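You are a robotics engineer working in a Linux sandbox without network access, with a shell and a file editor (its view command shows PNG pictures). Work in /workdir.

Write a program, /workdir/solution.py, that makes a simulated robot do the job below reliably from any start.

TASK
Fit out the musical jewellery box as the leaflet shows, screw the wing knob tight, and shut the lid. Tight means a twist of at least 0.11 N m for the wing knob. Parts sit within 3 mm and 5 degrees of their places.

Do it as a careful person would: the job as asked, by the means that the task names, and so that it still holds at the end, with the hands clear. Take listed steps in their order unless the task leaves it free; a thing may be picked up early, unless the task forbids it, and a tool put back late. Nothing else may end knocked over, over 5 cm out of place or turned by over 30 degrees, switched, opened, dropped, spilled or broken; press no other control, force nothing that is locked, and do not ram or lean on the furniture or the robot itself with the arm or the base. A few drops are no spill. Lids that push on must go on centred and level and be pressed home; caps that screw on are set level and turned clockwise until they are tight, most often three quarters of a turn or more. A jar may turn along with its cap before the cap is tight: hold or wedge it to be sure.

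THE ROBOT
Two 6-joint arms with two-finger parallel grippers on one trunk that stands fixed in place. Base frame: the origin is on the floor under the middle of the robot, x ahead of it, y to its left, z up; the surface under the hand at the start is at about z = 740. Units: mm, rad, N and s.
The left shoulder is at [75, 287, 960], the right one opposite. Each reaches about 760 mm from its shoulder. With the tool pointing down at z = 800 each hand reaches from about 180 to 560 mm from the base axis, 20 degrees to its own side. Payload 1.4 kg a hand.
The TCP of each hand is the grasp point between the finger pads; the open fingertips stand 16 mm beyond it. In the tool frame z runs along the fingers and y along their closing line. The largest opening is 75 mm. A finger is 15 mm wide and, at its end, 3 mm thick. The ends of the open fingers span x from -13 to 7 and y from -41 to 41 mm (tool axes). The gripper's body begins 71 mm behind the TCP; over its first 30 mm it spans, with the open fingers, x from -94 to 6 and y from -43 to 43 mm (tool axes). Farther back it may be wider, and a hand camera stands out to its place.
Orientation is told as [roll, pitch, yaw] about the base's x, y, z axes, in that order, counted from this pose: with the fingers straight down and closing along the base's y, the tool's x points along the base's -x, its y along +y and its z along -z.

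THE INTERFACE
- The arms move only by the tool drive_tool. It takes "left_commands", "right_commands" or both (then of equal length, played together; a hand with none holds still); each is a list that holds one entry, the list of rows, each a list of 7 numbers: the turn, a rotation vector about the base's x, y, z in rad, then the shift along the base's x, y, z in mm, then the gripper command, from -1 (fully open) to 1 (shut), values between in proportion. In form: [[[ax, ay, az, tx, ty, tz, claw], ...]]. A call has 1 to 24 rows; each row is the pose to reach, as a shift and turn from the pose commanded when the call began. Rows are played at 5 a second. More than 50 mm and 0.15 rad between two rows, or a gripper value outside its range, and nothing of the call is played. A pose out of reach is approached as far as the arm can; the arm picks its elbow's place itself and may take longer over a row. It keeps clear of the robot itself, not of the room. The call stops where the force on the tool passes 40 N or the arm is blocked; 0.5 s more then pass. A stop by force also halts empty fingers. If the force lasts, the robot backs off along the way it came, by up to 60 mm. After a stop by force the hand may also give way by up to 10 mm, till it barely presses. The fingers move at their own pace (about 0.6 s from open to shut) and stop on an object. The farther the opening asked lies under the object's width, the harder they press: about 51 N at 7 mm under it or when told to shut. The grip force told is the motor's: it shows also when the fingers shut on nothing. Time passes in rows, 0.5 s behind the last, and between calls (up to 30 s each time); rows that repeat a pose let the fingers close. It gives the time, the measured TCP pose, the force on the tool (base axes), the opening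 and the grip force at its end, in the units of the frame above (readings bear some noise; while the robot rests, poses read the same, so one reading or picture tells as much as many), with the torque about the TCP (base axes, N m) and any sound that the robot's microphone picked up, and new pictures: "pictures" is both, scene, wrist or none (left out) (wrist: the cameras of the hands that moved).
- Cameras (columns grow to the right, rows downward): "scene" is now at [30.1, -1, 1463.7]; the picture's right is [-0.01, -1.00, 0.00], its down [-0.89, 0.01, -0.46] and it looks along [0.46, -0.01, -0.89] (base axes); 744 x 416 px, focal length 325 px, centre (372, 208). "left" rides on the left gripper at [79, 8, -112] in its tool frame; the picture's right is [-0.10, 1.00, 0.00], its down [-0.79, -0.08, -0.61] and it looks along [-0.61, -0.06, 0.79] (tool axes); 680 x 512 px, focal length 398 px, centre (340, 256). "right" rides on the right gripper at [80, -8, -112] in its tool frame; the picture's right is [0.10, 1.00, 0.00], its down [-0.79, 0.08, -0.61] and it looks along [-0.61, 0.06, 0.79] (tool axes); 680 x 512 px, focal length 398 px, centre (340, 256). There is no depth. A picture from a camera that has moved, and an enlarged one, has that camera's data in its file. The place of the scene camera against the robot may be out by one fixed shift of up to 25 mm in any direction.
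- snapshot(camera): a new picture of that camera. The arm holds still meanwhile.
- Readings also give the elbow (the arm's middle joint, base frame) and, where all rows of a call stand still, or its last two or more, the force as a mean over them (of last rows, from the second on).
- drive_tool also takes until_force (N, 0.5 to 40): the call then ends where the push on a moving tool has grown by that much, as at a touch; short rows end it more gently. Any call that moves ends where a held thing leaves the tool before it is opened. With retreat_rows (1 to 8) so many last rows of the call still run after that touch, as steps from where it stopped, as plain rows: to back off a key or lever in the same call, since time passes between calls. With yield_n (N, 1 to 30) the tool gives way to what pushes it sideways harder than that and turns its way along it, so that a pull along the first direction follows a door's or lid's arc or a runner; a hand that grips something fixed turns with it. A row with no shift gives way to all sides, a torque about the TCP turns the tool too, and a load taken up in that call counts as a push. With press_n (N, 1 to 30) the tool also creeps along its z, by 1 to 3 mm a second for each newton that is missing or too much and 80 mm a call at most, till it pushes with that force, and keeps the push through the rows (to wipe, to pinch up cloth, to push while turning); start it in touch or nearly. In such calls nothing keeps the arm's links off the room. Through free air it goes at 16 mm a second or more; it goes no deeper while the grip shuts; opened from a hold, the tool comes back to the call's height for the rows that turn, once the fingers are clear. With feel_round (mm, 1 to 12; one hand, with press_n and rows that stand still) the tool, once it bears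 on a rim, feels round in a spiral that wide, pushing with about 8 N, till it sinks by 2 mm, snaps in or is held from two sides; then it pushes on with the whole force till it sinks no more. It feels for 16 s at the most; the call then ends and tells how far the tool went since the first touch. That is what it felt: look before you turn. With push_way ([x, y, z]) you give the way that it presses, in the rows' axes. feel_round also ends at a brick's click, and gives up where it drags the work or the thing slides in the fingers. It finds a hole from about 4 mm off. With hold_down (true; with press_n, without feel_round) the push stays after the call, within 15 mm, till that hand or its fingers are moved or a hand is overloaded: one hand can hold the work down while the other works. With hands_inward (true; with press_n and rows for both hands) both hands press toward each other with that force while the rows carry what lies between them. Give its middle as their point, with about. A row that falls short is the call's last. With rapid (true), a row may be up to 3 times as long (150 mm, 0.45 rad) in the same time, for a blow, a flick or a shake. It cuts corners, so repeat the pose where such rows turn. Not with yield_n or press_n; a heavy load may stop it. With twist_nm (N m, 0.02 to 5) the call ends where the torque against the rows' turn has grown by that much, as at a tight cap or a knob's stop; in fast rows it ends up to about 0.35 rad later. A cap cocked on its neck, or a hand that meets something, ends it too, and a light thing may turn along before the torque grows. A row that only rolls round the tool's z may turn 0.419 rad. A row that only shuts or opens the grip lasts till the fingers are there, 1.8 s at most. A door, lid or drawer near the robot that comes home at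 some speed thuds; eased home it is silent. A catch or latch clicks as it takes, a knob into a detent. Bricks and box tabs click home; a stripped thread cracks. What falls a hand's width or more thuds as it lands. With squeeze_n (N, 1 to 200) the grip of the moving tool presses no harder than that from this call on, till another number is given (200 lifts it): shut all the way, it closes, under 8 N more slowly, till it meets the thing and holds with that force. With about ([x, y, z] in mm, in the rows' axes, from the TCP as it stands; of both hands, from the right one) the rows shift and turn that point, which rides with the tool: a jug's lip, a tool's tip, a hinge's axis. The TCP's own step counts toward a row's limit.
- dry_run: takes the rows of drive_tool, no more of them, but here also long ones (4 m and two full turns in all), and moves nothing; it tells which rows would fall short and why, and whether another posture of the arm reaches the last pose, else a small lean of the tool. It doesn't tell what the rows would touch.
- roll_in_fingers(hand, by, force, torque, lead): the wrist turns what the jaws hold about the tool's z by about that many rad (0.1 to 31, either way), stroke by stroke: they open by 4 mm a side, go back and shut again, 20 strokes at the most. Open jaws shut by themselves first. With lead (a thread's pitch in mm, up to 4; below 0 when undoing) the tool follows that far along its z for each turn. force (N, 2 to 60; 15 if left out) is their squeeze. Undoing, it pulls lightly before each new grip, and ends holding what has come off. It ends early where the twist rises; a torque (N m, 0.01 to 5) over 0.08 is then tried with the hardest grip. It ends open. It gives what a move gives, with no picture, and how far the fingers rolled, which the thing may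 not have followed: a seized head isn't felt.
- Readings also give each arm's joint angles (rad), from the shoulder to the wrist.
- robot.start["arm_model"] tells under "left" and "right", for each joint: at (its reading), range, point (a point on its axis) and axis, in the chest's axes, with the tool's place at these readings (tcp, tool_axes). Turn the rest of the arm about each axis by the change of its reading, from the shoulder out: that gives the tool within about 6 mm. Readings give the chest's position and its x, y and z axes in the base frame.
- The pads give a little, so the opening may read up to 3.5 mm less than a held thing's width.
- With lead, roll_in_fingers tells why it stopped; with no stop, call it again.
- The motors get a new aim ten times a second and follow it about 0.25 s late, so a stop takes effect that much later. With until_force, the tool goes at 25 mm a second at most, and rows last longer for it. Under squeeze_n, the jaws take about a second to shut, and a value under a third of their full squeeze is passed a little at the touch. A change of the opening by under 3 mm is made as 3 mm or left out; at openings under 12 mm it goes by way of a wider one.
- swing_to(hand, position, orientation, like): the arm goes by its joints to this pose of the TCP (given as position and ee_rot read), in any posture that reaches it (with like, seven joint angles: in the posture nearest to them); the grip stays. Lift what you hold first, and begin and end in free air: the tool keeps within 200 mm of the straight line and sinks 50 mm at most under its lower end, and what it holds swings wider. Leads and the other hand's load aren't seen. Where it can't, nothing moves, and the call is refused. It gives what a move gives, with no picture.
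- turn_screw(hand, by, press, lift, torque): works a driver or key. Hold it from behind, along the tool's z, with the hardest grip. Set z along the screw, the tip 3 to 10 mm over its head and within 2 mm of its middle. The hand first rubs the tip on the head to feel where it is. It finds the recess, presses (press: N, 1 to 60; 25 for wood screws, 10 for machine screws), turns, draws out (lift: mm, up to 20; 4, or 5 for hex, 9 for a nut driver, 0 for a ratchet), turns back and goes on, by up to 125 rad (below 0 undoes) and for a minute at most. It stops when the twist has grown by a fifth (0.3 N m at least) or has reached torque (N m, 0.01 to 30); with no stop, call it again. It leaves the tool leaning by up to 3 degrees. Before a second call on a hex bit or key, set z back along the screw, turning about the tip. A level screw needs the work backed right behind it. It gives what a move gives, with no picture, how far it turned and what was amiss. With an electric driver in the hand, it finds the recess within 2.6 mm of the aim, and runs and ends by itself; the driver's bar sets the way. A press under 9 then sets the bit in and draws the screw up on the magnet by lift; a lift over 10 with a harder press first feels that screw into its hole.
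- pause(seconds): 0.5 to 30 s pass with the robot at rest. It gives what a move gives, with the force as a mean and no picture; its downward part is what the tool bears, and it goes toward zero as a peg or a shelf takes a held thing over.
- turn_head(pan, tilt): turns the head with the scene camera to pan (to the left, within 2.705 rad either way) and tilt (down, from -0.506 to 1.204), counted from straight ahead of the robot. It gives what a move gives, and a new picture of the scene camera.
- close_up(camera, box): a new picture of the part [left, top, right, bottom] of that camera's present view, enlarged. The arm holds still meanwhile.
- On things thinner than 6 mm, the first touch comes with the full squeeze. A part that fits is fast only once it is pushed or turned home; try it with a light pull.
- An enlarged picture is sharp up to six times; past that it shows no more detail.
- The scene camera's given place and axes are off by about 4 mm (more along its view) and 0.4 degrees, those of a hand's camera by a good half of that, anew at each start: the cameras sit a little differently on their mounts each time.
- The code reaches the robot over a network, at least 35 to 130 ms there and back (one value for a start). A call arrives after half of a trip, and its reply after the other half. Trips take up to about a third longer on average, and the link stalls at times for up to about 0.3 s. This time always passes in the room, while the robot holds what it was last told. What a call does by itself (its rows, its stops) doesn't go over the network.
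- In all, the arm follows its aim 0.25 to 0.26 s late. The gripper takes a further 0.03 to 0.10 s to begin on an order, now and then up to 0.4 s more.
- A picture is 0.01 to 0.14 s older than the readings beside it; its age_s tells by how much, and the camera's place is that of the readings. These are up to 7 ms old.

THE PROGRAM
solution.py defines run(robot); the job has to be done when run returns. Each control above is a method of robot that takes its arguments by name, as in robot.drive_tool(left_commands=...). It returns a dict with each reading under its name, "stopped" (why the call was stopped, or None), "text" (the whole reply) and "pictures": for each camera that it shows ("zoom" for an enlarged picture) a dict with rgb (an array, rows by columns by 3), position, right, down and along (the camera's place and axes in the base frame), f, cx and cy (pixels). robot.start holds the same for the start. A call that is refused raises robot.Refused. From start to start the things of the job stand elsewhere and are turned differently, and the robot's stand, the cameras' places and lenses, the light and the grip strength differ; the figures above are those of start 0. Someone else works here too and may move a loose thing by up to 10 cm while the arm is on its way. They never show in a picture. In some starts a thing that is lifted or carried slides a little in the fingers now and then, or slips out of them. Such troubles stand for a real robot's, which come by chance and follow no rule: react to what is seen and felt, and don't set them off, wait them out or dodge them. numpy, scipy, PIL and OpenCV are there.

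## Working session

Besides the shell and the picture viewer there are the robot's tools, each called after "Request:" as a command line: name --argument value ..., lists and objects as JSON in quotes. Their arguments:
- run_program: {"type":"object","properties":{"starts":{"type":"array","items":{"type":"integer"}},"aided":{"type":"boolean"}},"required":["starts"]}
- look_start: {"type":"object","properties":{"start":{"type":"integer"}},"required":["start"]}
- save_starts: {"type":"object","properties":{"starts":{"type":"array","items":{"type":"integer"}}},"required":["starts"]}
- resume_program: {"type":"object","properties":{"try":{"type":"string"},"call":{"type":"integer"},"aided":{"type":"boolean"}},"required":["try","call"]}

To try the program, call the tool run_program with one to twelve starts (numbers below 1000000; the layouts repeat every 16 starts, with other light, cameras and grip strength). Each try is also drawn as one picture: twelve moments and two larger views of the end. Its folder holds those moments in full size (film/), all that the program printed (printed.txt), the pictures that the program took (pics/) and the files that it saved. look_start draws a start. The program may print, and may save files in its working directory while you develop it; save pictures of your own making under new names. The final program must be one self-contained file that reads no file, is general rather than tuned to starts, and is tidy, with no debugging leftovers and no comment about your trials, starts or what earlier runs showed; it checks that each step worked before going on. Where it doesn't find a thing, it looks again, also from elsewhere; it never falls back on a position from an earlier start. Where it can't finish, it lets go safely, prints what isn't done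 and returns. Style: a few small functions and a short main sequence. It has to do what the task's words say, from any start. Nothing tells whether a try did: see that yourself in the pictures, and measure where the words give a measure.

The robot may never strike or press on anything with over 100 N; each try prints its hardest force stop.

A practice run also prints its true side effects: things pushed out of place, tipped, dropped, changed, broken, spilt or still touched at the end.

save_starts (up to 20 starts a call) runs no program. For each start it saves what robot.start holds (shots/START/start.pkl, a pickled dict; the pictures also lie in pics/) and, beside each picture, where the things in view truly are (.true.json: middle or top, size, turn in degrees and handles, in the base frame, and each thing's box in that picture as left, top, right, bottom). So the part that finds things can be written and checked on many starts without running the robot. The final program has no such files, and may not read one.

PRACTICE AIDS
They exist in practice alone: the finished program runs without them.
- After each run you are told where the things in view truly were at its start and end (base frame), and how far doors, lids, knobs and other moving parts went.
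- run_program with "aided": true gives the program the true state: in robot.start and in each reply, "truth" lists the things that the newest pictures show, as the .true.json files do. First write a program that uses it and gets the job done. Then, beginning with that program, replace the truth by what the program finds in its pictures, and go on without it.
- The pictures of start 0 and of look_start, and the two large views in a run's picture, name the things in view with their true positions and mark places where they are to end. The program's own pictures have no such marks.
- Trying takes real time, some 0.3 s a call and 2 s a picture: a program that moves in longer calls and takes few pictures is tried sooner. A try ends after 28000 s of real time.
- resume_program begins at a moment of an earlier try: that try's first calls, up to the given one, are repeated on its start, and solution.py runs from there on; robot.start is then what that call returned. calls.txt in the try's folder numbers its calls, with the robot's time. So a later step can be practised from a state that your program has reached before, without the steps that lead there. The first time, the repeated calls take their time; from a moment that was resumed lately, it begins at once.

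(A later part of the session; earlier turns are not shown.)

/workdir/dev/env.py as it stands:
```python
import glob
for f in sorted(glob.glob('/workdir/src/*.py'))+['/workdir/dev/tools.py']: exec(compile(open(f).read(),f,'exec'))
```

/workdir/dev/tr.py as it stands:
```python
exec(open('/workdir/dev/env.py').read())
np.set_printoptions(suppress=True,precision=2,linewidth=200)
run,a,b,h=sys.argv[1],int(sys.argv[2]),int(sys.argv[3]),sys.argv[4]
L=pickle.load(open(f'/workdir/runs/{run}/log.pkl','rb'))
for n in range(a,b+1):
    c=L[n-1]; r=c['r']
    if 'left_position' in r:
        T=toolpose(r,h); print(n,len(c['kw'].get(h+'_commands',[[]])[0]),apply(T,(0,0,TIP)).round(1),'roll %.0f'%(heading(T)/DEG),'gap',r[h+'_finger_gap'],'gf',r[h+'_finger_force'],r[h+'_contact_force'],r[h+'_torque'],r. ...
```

View /tmp/a.png

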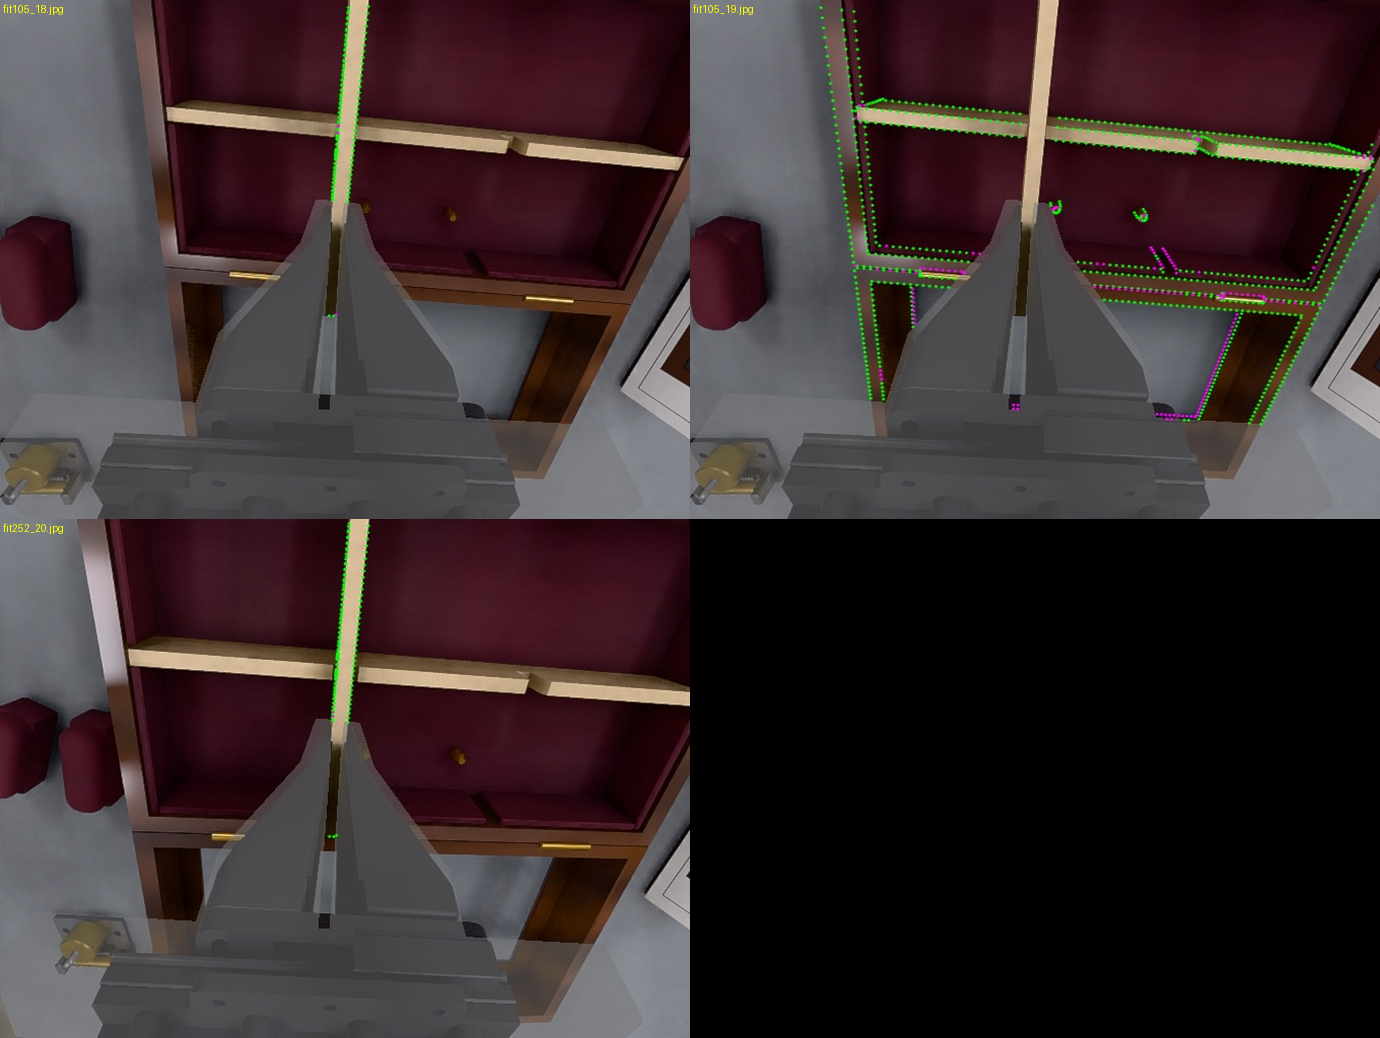

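```bash
cd /workdir; cat > dev/x1.py <<'E'
import numpy as np
def show(robot,tag,cam='left',zoom=None):
    r=robot.snapshot(camera=cam); t=r['truth']; t=t['things'] if isinstance(t,dict) else t
    bx=[x for x in t if x['name']=='jewellery box']
    print(tag,[(x['name'][-5:],x['centre'],x['yaw'],x.get('tilt'),x.get('foot_top_z')) for x in t if x['name'] in('wing knob','movement cover','music movement','jewellery box')])
    if zoom: robot.close_up(camera=cam,box=zoom)
def run(robot):
    Z=[270,110,410,215]
    show(robot,'before',zoom=Z)
    r=robot.drive_tool(left_commands=[[[0]*6+[0.0]]*4]); print(r['left_position'],r['left_finger_gap'],r.get('sound'))
    show(robot,'open',zoom=Z)
    robot.pause(seconds=2); show(robot,'later')
E
cp dev/x1.py solution.py; sed -n 385,392p runs/039_start20/calls.txt
```

```text
385 584.9 s drive_tool
386 589.4 s drive_tool
387 591.2 s drive_tool
388 593.0 s drive_tool
389 594.9 s drive_tool
390 595.7 s drive_tool
391 596.8 s drive_tool
392 598.2 s drive_tool
```

Request:
resume_program --try "039_start20" --call 385 --aided true

```text
start 20: the program ran to its end; ended at 590 s after 7 calls; force stops 0; side effects: music winder is still touched; picture: runs/040_start20/film.png
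truly, at the start (base frame, mm): jewellery box middle [521.0, 61.0, 757.0], turned -85.0 degrees; long divider middle [572.0, 331.0, 761.0], turned -4.0 degrees; short divider middle [569.0, 286.0, 761.0], turned -4.0 degrees; short divider middle [565.0, 241.0, 761.0], turned -4.0 degrees; music movement middle [503.0, -304.0, 757.0], turned -170.0 degrees; movement cover middle [533.0, 410.0, 756.0], turned -4.0 degrees; ring roll middle [384.0, -4.0, 757.0], turned -43.0 degrees; ring roll middle [482.0, -109.0, 757.0], turned 151.0 degrees; ring roll middle [373.0, -330.0, 757.0], turned -134.0 degrees; watch pillow middle [581.0, -210.0, 757.0], turned -168.0 degrees; watch pillow middle [571.0, -132.0, 757.0], turned -10.0 degrees; wing knob middle [339.0, 199.0, 746.0], turned -142.0 degrees; card drawer middle [488.0, 605.0, 755.0], turned -87.0 degrees; parts rest middle [558.0, 408.0, 747.0], turned -4.0 degrees; card drawer middle [488.0, 716.0, 755.0], turned -94.0 degrees; divider rack middle [569.0, 286.0, 748.0], turned -94.0 degrees
truly, at the end (base frame, mm): jewellery box middle [521.0, 62.0, 757.0], turned -85.0 degrees; long divider middle [521.0, 62.0, 759.0], turned -85.0 degrees; short divider middle [519.0, 97.0, 759.0], turned 5.0 degrees; short divider middle [524.0, 27.0, 759.0], turned 5.0 degrees; movement cover middle [551.0, 63.0, 773.0], turned -87.0 degrees; ring roll middle [384.0, -4.0, 757.0], turned -43.0 degrees; ring roll middle [482.0, -109.0, 757.0], turned 151.0 degrees; ring roll middle [373.0, -330.0, 757.0], turned -134.0 degrees; watch pillow middle [581.0, -210.0, 757.0], turned -168.0 degrees; watch pillow middle [571.0, -132.0, 757.0], turned -10.0 degrees; earring pad middle [779.0, -351.0, 755.0], turned -32.0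 degrees; wing knob middle [549.0, 55.0, 787.0], turned -5.0 degrees; jewellery box glass lid middle [656.0, 73.0, 753.0], turned to 180.0 degrees (shut 0.0, open 180.0); divider rack middle [569.0, 286.0, 748.0], turned -94.0 degrees; leaflet middle [852.0, 81.0, 873.0], turned -83.0 degrees
truly, parts that move: jewellery box glass lid turns from 0 (shut) to 180 (open) degrees: 180 at the start, 180 to 180 on the way, 180 at the end
before [('y box', [521.0, 62.0, 757.0], -85.0, 0, [740.0, 774.0]), ('ement', [551.0, 64.0, 763.0], -85.0, 0, [746.0, 781.0]), ('cover', [551.0, 63.0, 773.0], -87.0, 3, [769.0, 777.0]), (' knob', [557.0, 63.0, 794.0], 4.0, 1, [781.0, 807.0])]
[552.1, 60.2, 817.5] 37.1 None
open [('y box', [521.0, 62.0, 757.0], -85.0, 0, [740.0, 774.0]), ('ement', [551.0, 64.0, 763.0], -85.0, 0, [746.0, 781.0]), ('cover', [551.0, 63.0, 773.0], -87.0, 3, [769.0, 777.0]), (' knob', [549.0, 55.0, 787.0], -5.0, 58, [767.0, 807.0])]
later [('y box', [521.0, 62.0, 757.0], -85.0, 0, [740.0, 774.0]), ('ement', [551.0, 64.0, 763.0], -85.0, 0, [746.0, 781.0]), ('cover', [551.0, 63.0, 773.0], -87.0, 3, [769.0, 777.0]), (' knob', [549.0, 55.0, 787.0], -5.0, 58, [767.0, 807.0])]
```

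```bash
cd /workdir; sed -i "s/cam='left'/cam='right'/; s/left_/right_/g" solution.py; ls runs/040_start20/pics | tail -6
```

```text
435_left.json
435_left.png
436_zoom.json
436_zoom.png
438_left.json
438_left.png
```

Request:
resume_program --try "039_start27" --call 474 --aided true

```text
start 27: the program ran to its end; ended at 724 s after 7 calls; force stops 0; side effects: none; picture: runs/041_start27/film.png
truly, at the start (base frame, mm): jewellery box middle [503.0, -44.0, 757.0], turned -96.0 degrees; long divider middle [566.0, 255.0, 761.0], turned -9.0 degrees; short divider middle [558.0, 211.0, 761.0], turned -9.0 degrees; short divider middle [551.0, 166.0, 761.0], turned -9.0 degrees; music movement middle [321.0, -312.0, 757.0], turned -119.0 degrees; movement cover middle [528.0, 367.0, 756.0], turned -25.0 degrees; ring roll middle [376.0, -22.0, 757.0], turned 168.0 degrees; ring roll middle [594.0, -259.0, 757.0], turned 117.0 degrees; ring roll middle [626.0, -320.0, 757.0], turned -52.0 degrees; watch pillow middle [466.0, -262.0, 757.0], turned 168.0 degrees; watch pillow middle [320.0, -189.0, 757.0], turned -109.0 degrees; earring pad middle [488.0, -351.0, 755.0], turned 26.0 degrees; wing knob middle [335.0, 162.0, 746.0], turned -39.0 degrees; divider rack middle [558.0, 211.0, 748.0], turned -99.0 degrees; jewellery box glass lid middle [636.0, -58.0, 753.0], turned to 180.0 degrees (shut 0.0, open 180.0); parts rest middle [551.0, 357.0, 747.0], turned -25.0 degrees
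truly, at the end (base frame, mm): jewellery box middle [503.0, -44.0, 757.0], turned -96.0 degrees; long divider middle [503.0, -44.0, 759.0], turned -96.0 degrees; short divider middle [507.0, -9.0, 759.0], turned -6.0 degrees; short divider middle [499.0, -79.0, 759.0], turned -6.0 degrees; music movement middle [533.0, -48.0, 763.0], turned -96.0 degrees; movement cover middle [533.0, -50.0, 774.0], turned -96.0 degrees; ring roll middle [376.0, -22.0, 757.0], turned 168.0 degrees; ring roll middle [594.0, -259.0, 757.0], turned 117.0 degrees; ring roll middle [626.0, -320.0, 757.0], turned -52.0 degrees; watch pillow middle [466.0, -262.0, 757.0], turned 168.0 degrees; watch pillow middle [320.0, -189.0, 757.0], turned -109.0 degrees; wing knob middle [570.0, -49.0, 780.0], turned -66.0 degrees; jewellery box glass lid middle [637.0, -59.0, 753.0], turned to 180.0 degrees (shut 0.0, open 180.0); divider rack middle [558.0, 210.0, 748.0], turned -99.0 degrees; leaflet middle [825.0, 14.0, 873.0], turned -91.0 degrees; card drawer middle [438.0, 554.0, 755.0], turned -87.0 degrees
truly, parts that move: jewellery box glass lid turns from 0 (shut) to 180 (open) degrees: 180 at the start, 180 to 180 on the way, 180 at the end
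before [('y box', [503.0, -44.0, 757.0], -96.0, 0, [740.0, 774.0]), ('ement', [533.0, -48.0, 763.0], -96.0, 0, [746.0, 781.0]), ('cover', [533.0, -50.0, 774.0], -96.0, 0, [772.0, 777.0]), (' knob', [544.0, -47.0, 794.0], -126.0, 1, [781.0, 807.0])]
[537.4, -46.7, 821.1] 37.7 None
open [('y box', [503.0, -44.0, 757.0], -96.0, 0, [740.0, 774.0]), ('ement', [533.0, -48.0, 763.0], -96.0, 0, [746.0, 781.0]), ('cover', [533.0, -50.0, 774.0], -96.0, 0, [772.0, 777.0]), (' knob', [570.0, -49.0, 780.0], -66.0, 111, [766.0, 793.0])]
later [('y box', [503.0, -44.0, 757.0], -96.0, 0, [740.0, 774.0]), ('ement', [533.0, -48.0, 763.0], -96.0, 0, [746.0, 781.0]), ('cover', [533.0, -50.0, 774.0], -96.0, 0, [772.0, 777.0]), (' knob', [570.0, -49.0, 780.0], -66.0, 111, [766.0, 793.0])]
```

```bash
cd /workdir; grep -E "left the tool|slipped|SOUND" runs/*/notes.txt runs/*/printed.txt | cut -c1-200 | head -30; for r in runs/03[01]_* runs/039_*; do echo $r $(grep -c " seize " $r/notes.txt); done; sed -n '/^211 /,/^266 /p' runs/039_start31/notes.txt | cut -c1-150;  python3 dev/tr.py 039_start31 215 234 right | cut -c1-170
```

```text
runs/021_start0/notes.txt:159 253s STOPPED stopped in row 7 (right hand): the held thing left the tool; the commanded pose is now the measured one
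runs/021_start0/notes.txt:160 253s TROUBLE a move was cut short: stopped in row 7 (right hand): the held thing left the tool; the commanded pose is now the measured one
runs/030_start1/notes.txt:299 470s STOPPED stopped in row 1 (right hand): the held thing left the tool; the commanded pose is now the measured one
runs/030_start1/notes.txt:300 470s TROUBLE a move was cut short: stopped in row 1 (right hand): the held thing left the tool; the commanded pose is now the measured one
runs/030_start2/notes.txt:994 1706s STOPPED stopped in row 6 (left hand): the held thing left the tool; the commanded pose is now the measured one
runs/030_start2/notes.txt:995 1706s TROUBLE a move was cut short: stopped in row 6 (left hand): the held thing left the tool; the commanded pose is now the measured one
runs/030_start7/notes.txt:421 725s STOPPED stopped in row 4 (right hand): the held thing left the tool; the commanded pose is now the measured one
runs/030_start7/notes.txt:422 725s TROUBLE a move was cut short: stopped in row 4 (right hand): the held thing left the tool; the commanded pose is now the measured one
runs/030_start7/notes.txt:447 769s STOPPED stopped in row 5 (right hand): the held thing left the tool; the commanded pose is now the measured one
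runs/030_start7/notes.txt:448 769s TROUBLE a move was cut short: stopped in row 5 (right hand): the held thing left the tool; the commanded pose is now the measured one
runs/030_start7/notes.txt:473 810s STOPPED stopped in row 3 (right hand): the held thing left the tool; the commanded pose is now the measured one
runs/030_start7/notes.txt:474 810s TROUBLE a move was cut short: stopped in row 3 (right hand): the held thing left the tool; the commanded pose is now the measured one
runs/030_start7/notes.txt:540 917s STOPPED stopped in row 4 (right hand): the held thing left the tool; the commanded pose is now the measured one
runs/030_start7/notes.txt:541 917s TROUBLE a move was cut short: stopped in row 4 (right hand): the held thing left the tool; the commanded pose is now the measured one
runs/030_start9/notes.txt:215 369s STOPPED stopped in row 5 (right hand): the held thing left the tool; the commanded pose is now the measured one
runs/030_start9/notes.txt:216 369s TROUBLE a move was cut short: stopped in row 5 (right hand): the held thing left the tool; the commanded pose is now the measured one
runs/031_start9/notes.txt:93 324s STOPPED stopped in row 5 (right hand): the held thing left the tool; the commanded pose is now the measured one
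runs/031_start9/notes.txt:94 324s TROUBLE a move was cut short: stopped in row 5 (right hand): the held thing left the tool; the commanded pose is now the measured one
runs/039_start31/notes.txt:342 498s STOPPED stopped in row 8 (right hand): the held thing left the tool; the commanded pose is now the measured one
runs/039_start31/notes.txt:343 498s TROUBLE a move was cut short: stopped in row 8 (right hand): the held thing left the tool; the commanded pose is now the measured one
runs/021_start0/printed.txt:a move was cut short: stopped in row 7 (right hand): the held thing left the tool; the commanded pose is now the measured one
runs/030_start1/printed.txt:a move was cut short: stopped in row 1 (right hand): the held thing left the tool; the commanded pose is now the measured one
runs/030_start2/printed.txt:a move was cut short: stopped in row 6 (left hand): the held thing left the tool; the commanded pose is now the measured one
runs/030_start7/printed.txt:a move was cut short: stopped in row 4 (right hand): the held thing left the tool; the commanded pose is now the measured one
runs/030_start7/printed.txt:a move was cut short: stopped in row 5 (right hand): the held thing left the tool; the commanded pose is now the measured one
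runs/030_start7/printed.txt:a move was cut short: stopped in row 3 (right hand): the held thing left the tool; the commanded pose is now the measured one
runs/030_start7/printed.txt:a move was cut short: stopped in row 4 (right hand): the held thing left the tool; the commanded pose is now the measured one
runs/030_start9/printed.txt:a move was cut short: stopped in row 5 (right hand): the held thing left the tool; the commanded pose is now the measured one
runs/031_start9/printed.txt:a move was cut short: stopped in row 5 (right hand): the held thing left the tool; the commanded pose is now the measured one
runs/039_start31/printed.txt:a move was cut short: stopped in row 8 (right hand): the held thing left the tool; the commanded pose is now the measured one
runs/030_start1 17
runs/030_start2 16
runs/030_start7 13
runs/030_start9 11
runs/031_start9 5
runs/039_start20 8
runs/039_start22 2
runs/039_start27 8
runs/039_start31 7
211 298s seize 24.70 26
214 301s held 0.60 [0.4 0.0 0.8 0.5 -0.7 0.6]
214 301s way movement 4.18 [('right', False, 26, 0, 0), ('right', 29, 26, 33, 0)]
217 308s held 0.65 [0.5 -0.0 -0.4 0.1 0.6 -0.2]
217 308s sight box 0.65 [-7.3 11.9 1.8 0.1 -0.7 0.1]
219 314s held 0.65 [0.4 -0.1 -0.3 0.3 1.1 0.0]
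219 314s sight box 0.62 [-0.2 1.6 -0.3 0.3 0.0 0.2]
233 331s peck [5.9 -6.5 11.7 -1.6 -1.4 -0.5] 25.49 [6.3 -6.8 25.5 -1.7 -1.0 -0.6]
250 348s peck [-1.2 -0.0 -2.2 -0.3 0.6 0.1] 11.46 [2.1 1.0 11.5 -0.1 0.1 -0.2]
265 363s peck [-0.1 -1.3 -1.4 -0.3 0.5 -0.1] 1.17 [0.4 -1.0 1.2 -0.1 0.3 -0.0]
266 363s held 0.56 [-0.2 -0.1 -0.4 0.0 -0.8 -0.1]
215 21 [558.4 -94.7 832.3] roll -178 gap 24.7 gf 54.8 [-5.1, -3.0, -0.8] [0.0, 0.1, 0.06]  
216 4 [558.  -94.9 803. ] roll -179 gap 24.7 gf 54.5 [0.6, 0.1, 1.0] [0.0, 0.08, 0.08]  
218 4 [553.6 -87.4 788.7] roll -178 gap 24.7 gf 54.6 [1.6, 1.3, 8.5] [-0.24, 0.1, -0.01]  
220 6 [556.9 -85.2 789.1] roll -179 gap 24.7 gf 54.9 [3.0, 0.6, 4.9] [-0.31, 0.08, 0.0]  
221 2 [558.1 -86.4 789.4] roll -179 gap 24.7 gf 55.2 [-1.7, -1.3, 2.4] [-0.1, -0.06, -0.02]  
222 2 [558.2 -87.2 789.4] roll -179 gap 24.7 gf 54.7 [-1.8, -0.1, 2.3] [-0.04, -0.05, 0.01]  
223 2 [558.4 -87.8 789.4] roll -179 gap 24.7 gf 55.0 [-0.8, 0.4, 2.4] [-0.05, 0.01, -0.02]  
224 2 [558.1 -87.  789.4] roll -179 gap 24.7 gf 55.4 [-2.1, -0.5, 2.1] [-0.04, -0.03, -0.01]  
225 2 [558.2 -87.1 789.5] roll -179 gap 24.7 gf 55.6 [-0.7, 0.6, 1.7] [-0.05, -0.03, -0.02]  
226 2 [558.2 -86.5 789.7] roll -179 gap 24.7 gf 55.5 [0.7, 0.2, 2.1] [-0.07, 0.02, 0.01]  
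227 2 [557.8 -85.7 789.4] roll -179 gap 24.7 gf 55.3 [-3.7, -1.1, 2.3] [-0.09, -0.03, 0.03]  
228 2 [557.8 -85.7 789.5] roll -179 gap 24.7 gf 54.8 [-2.1, -0.7, 2.6] [-0.04, 0.0, 0.01]  
229 2 [558.3 -86.8 789.6] roll -179 gap 24.7 gf 55.1 [0.7, 1.1, 1.9] [-0.1, 0.03, -0.01]  
230 2 [558.1 -86.1 789.3] roll -179 gap 24.7 gf 55.1 [-2.9, -0.3, 3.1] [-0.09, -0.04, -0.02]  
231 2 [558.4 -86.7 789.5] roll -179 gap 24.7 gf 55.2 [-3.6, -2.9, -0.6] [0.03, -0.05, -0.02]  
232 2 [558.4 -86.1 789.5] roll -179 gap 24.7 gf 54.7 [-1.6, -0.5, 1.5] [-0.05, 0.01, 0.0]  
233 2 [558.6 -86.4 789.6] roll -179 gap 24.7 gf 54.9 [-2.3, -0.4, 0.7] [0.02, -0.01, -0.03]  
234 2 [555.1 -82.8 789.3] roll -179 gap 24.7 gf 55.4 [1.3, 0.6, -0.5] [0.0, 0.02, 0.02]  
```

```bash
cd /workdir; for s in 1 2 7; do echo == $s; grep -E "(way|inspect|TRUTH) (ring roll|earring pad|pillow|watch)|TROUBLE" runs/030_start$s/notes.txt | grep -v False | cut -c1-150 | tail -22; done; for x in 021_start0:159 030_start1:299 030_start2:994 030_start9:215 031_start9:93; do r=${x%:*}; n=${x#*:}; echo "-- $r"; grep -B3 -A9 -m1 "^$n .*STOPPED" runs/$r/notes.txt | cut -c1-130 | grep -v -E "TROUBLE a move|STOPPED|TRUTH lid|learn"; done
```

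```text
== 1
576 900s inspect ring roll 0.73 [0.7 0.8 0.2 -0.0 -0.7 -0.2]
577 900s TRUTH ring roll [-91.6 -29.8  23. ] 0 {'tilt': 0, 'foot_top_z': [746.0, 779.0]}
577 900s way ring roll 5.07 [('right', 0, 53, 73, 0), ('right', 0, 53, 60, 10)]
610 951s inspect ring roll 0.85 [-0.4 -0.8 0.5 0.2 -0.2 -0.1]
611 951s TRUTH ring roll [-48.  -29.7  23. ] -1 {'tilt': 0, 'foot_top_z': [746.0, 779.0]}
611 951s way ring roll 5.09 [('right', 0, 53, 73, 0), ('right', 0, 53, 60, 10)]
643 1008s inspect ring roll 0.84 [0.7 0.3 1.0 -0.1 0.1 -0.0]
644 1008s TRUTH ring roll [-71.  -28.5  23. ] -1 {'tilt': 0, 'foot_top_z': [746.0, 779.0]}
644 1008s way earring pad 5.30 [('right', 0, 62, 75, 0), ('right', 0, 62, 69, 10)]
683 1066s inspect earring pad 0.72 [-0.5 -0.4 -1.3 0.1 0.2 0.0]
684 1066s TRUTH earring pad [ 70.1 -31.6  21. ] 0 {'tilt': 0, 'foot_top_z': [746.0, 776.0]}
684 1066s way pillow 4.93 [('right', 10, 49, 69, 0), ('right', 10, 49, 56, 9)]
723 1127s inspect pillow 0.94 [-0.5 0.2 0.6 0.5 -0.4 -0.6]
724 1127s TRUTH watch pillow [-70.1  29.6  23. ] -1 {'tilt': 0, 'foot_top_z': [746.0, 781.0]}
724 1127s way pillow 4.88 [('right', 10, 49, 69, 0), ('right', 10, 49, 56, 9)]
762 1184s inspect pillow 0.95 [0.5 0.4 0.6 -0.1 -0.4 -0.0]
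763 1184s TRUTH watch pillow [70.  29.5 23. ] 0 {'tilt': 0, 'foot_top_z': [746.0, 781.0]}
784 1232s TROUBLE a move was cut short: stopped in row 7 (left hand): the force on the tool passed its limit at 40 N (the readings are from after the 
786 1234s TROUBLE a move was cut short: stopped in row 7 (left hand): the force on the tool passed its limit at 40 N (the readings are from after the 
788 1237s TROUBLE a move was cut short: stopped in row 13 (left hand): the force on the tool passed its limit at 40 N (the readings are from after the
790 1240s TROUBLE a move was cut short: stopped in row 13 (left hand): the force on the tool passed its limit at 40 N (the readings are from after the
792 1243s TROUBLE a move was cut short: stopped in row 9 (left hand): the force on the tool passed its limit at 40 N (the readings are from after the 
== 2
646 1075s inspect ring roll 0.78 [-0.2 -0.3 1.0 0.1 -0.2 0.1]
647 1075s TRUTH ring roll [-47.1 -29.4  23. ] 0 {'tilt': 0, 'foot_top_z': [746.0, 779.0]}
675 1121s way ring roll 5.95 [('right', 0, 53, 73, 0), ('right', 0, 53, 60, 10)]
720 1192s inspect ring roll 0.70 [-0.4 -0.6 0.5 0.2 -0.1 -0.1]
721 1192s TRUTH ring roll [-69.1 -30.6  23. ] 0 {'tilt': 0, 'foot_top_z': [746.0, 779.0]}
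721 1192s way earring pad 5.05 [('right', 0, 51.8, 71.8, 0), ('right', 0, 51.8, 58.8, 10)]
754 1245s inspect earring pad 0.77 [1.5 -0.5 -1.4 -1.2 -0.1 0.1]
755 1245s TRUTH earring pad [ 70.  -28.5  21. ] 0 {'tilt': 0, 'foot_top_z': [746.0, 776.0]}
755 1245s way pillow 6.32 [('right', 20, 49, 69, 0), ('right', 20, 49, 56, 9)]
803 1324s inspect pillow 0.90 [0.1 -2.9 1.9 -0.1 -0.3 -0.9]
804 1324s TRUTH watch pillow [-68.1  29.8  23. ] -1 {'tilt': 0, 'foot_top_z': [746.0, 781.0]}
804 1324s way pillow 5.04 [('right', 10, 49, 69, 0), ('right', 10, 49, 56, 9)]
847 1411s TROUBLE the pillow does not go in
884 1476s way pillow 5.04 [('right', 10, 49, 69, 0), ('right', 10, 49, 56, 9)]
934 1576s inspect pillow 0.45 [-0.0 3.5 -2.9 -0.9 0.2 -0.3]
935 1576s TRUTH watch pillow [69.3 30.2 39. ] 0 {'tilt': 54, 'foot_top_z': [744.0, 814.0]}
995 1706s TROUBLE a move was cut short: stopped in row 6 (left hand): the held thing left the tool; the commanded pose is now the measured one
1004 1726s TROUBLE the box is not where it was
1018 1738s TROUBLE the box is not to be seen
1029 1745s TROUBLE the box is not to be seen
1040 1752s TROUBLE the box is not to be seen
1051 1759s TROUBLE the box is not to be seen
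== 7
615 1028s TRUTH ring roll [-84.2 -28.2  22. ] -1 {'tilt': 0, 'foot_top_z': [746.0, 779.0]}
615 1028s way ring roll 5.89 [('right', 10, 53, 73, 0), ('right', 10, 53, 60, 10)]
660 1107s inspect ring roll 0.81 [1.0 -0.4 0.5 0.0 0.3 0.3]
661 1107s TRUTH ring roll [-48.1 -27.7  23. ] 0 {'tilt': 0, 'foot_top_z': [746.0, 779.0]}
661 1107s way ring roll 6.62 [('right', 20, 53, 73, 0), ('right', 20, 53, 60, 10)]
706 1199s inspect ring roll 0.81 [-0.4 -0.3 0.4 0.1 0.2 -1.2]
707 1199s TRUTH ring roll [-69.3 -30.2  23. ] -2 {'tilt': 0, 'foot_top_z': [746.0, 779.0]}
707 1199s way earring pad 5.41 [('right', 0, 62, 75, 0), ('right', 0, 62, 69, 10)]
745 1266s inspect earring pad 0.80 [-0.0 -0.5 -0.8 -0.1 -0.1 -0.3]
746 1266s TRUTH earring pad [ 70. -31.  21.] -1 {'tilt': 0, 'foot_top_z': [746.0, 776.0]}
746 1266s way pillow 8.14 [('right', 30, 49, 69, 0), ('right', 30, 49, 56, 9)]
781 1319s inspect pillow 0.82 [-1.0 -1.1 1.6 -0.8 -0.2 0.0]
782 1319s TRUTH watch pillow [-70.2  29.   23. ] 0 {'tilt': 0, 'foot_top_z': [746.0, 781.0]}
782 1319s way pillow 6.38 [('right', 10, 49, 69, 0), ('right', 10, 49, 56, 10)]
820 1383s inspect pillow 0.92 [-1.2 -0.4 0.9 -0.2 0.3 -0.6]
821 1383s TRUTH watch pillow [70.1 28.2 23. ] -1 {'tilt': 0, 'foot_top_z': [746.0, 781.0]}
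886 1538s TROUBLE the lid is not shut
900 1563s TROUBLE the box is not where it was
914 1574s TROUBLE the box is not to be seen
925 1582s TROUBLE the box is not to be seen
936 1590s TROUBLE the box is not to be seen
947 1598s TROUBLE the box is not to be seen
-- 021_start0
152 243s sight movement 0.69 [-1.9 -3.1 0.1 -0.7 0.2 0.1]
154 245s sight movement 0.66 [-0.2 0.4 0.0 -0.1 0.1 -0.1]
158 249s seize 24.60 26
-- 030_start1
288 456s way wing knob 2.18 [('right', 0, 4, 24, 0), ('right', 0, 4, 11, 0)]
292 461s sight wing knob 0.62 [-5.0 -2.9 -0.5 0.1 0.2 -0.0]
294 463s sight wing knob 0.57 [0.1 -1.0 -0.6 0.0 -0.0 0.0]
304 475s way wing knob 2.19 [('right', 0, 4, 24, 0), ('right', 0, 4, 11, 0)]
308 479s sight wing knob 0.52 [0.7 2.4 0.8 -0.0 0.2 0.1]
310 481s sight wing knob 0.57 [-0.8 1.5 -0.1 0.0 -0.1 0.4]
315 488s seize 3.10 4
318 492s held 0.49 [-0.3 -0.0 -0.1 -0.0 -0.0 -0.0]
318 492s way wing knob 4.32 [('right', False, 4, 0, 0), ('right', 0, 4, 20, 0)]
320 500s held 0.48 [-0.2 -0.0 0.3 -0.0 -0.1 -0.0]
-- 030_start2
987 1681s lid 0.37 22.00 [3.6 4.6 5.8 -3.4 -1.1 2.4]
998 1710s lid plan 130.00 right
1004 1726s sight box 0.30 [40.8 23.1 1.5 0.2 -0.2 -3.8]
1004 1726s TROUBLE the box is not where it was
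1018 1738s survey ['box', 'long divider', 'short divider', 'short divider', 'cover', 'movement', 'pillow', 'pillow', 'earring pad'
1018 1738s TROUBLE the box is not to be seen
-- 030_start9
205 355s sight movement 0.64 [-2.0 -3.6 -0.5 -0.4 0.3 0.1]
207 357s sight movement 0.65 [-0.4 -0.4 -0.4 -0.0 -0.1 -0.1]
214 365s seize 24.80 26
231 379s survey []
241 416s way movement 2.21 [('right', 0, 26, 46, 0), ('right', 0, 26, 33, 0)]
245 425s sight movement 0.65 [-0.1 -2.8 -0.8 -0.3 -0.2 0.1]
247 427s sight movement 0.65 [-0.4 -0.7 0.3 0.0 -0.1 -0.2]
253 434s seize 24.80 26
-- 031_start9
83 311s sight movement 0.64 [-3.5 -1.9 -0.4 -0.4 0.1 0.2]
85 313s sight movement 0.65 [-0.5 0.6 0.1 -0.0 -0.1 -0.2]
92 321s seize 24.80 26
109 335s survey []
119 372s way movement 2.19 [('right', 0, 26, 46, 0), ('right', 0, 26, 33, 0)]
123 381s sight movement 0.65 [-0.2 -3.0 -0.4 -0.3 -0.0 0.0]
125 383s sight movement 0.66 [-0.4 -0.5 -0.1 -0.0 -0.1 -0.2]
134 392s seize 24.80 26
```

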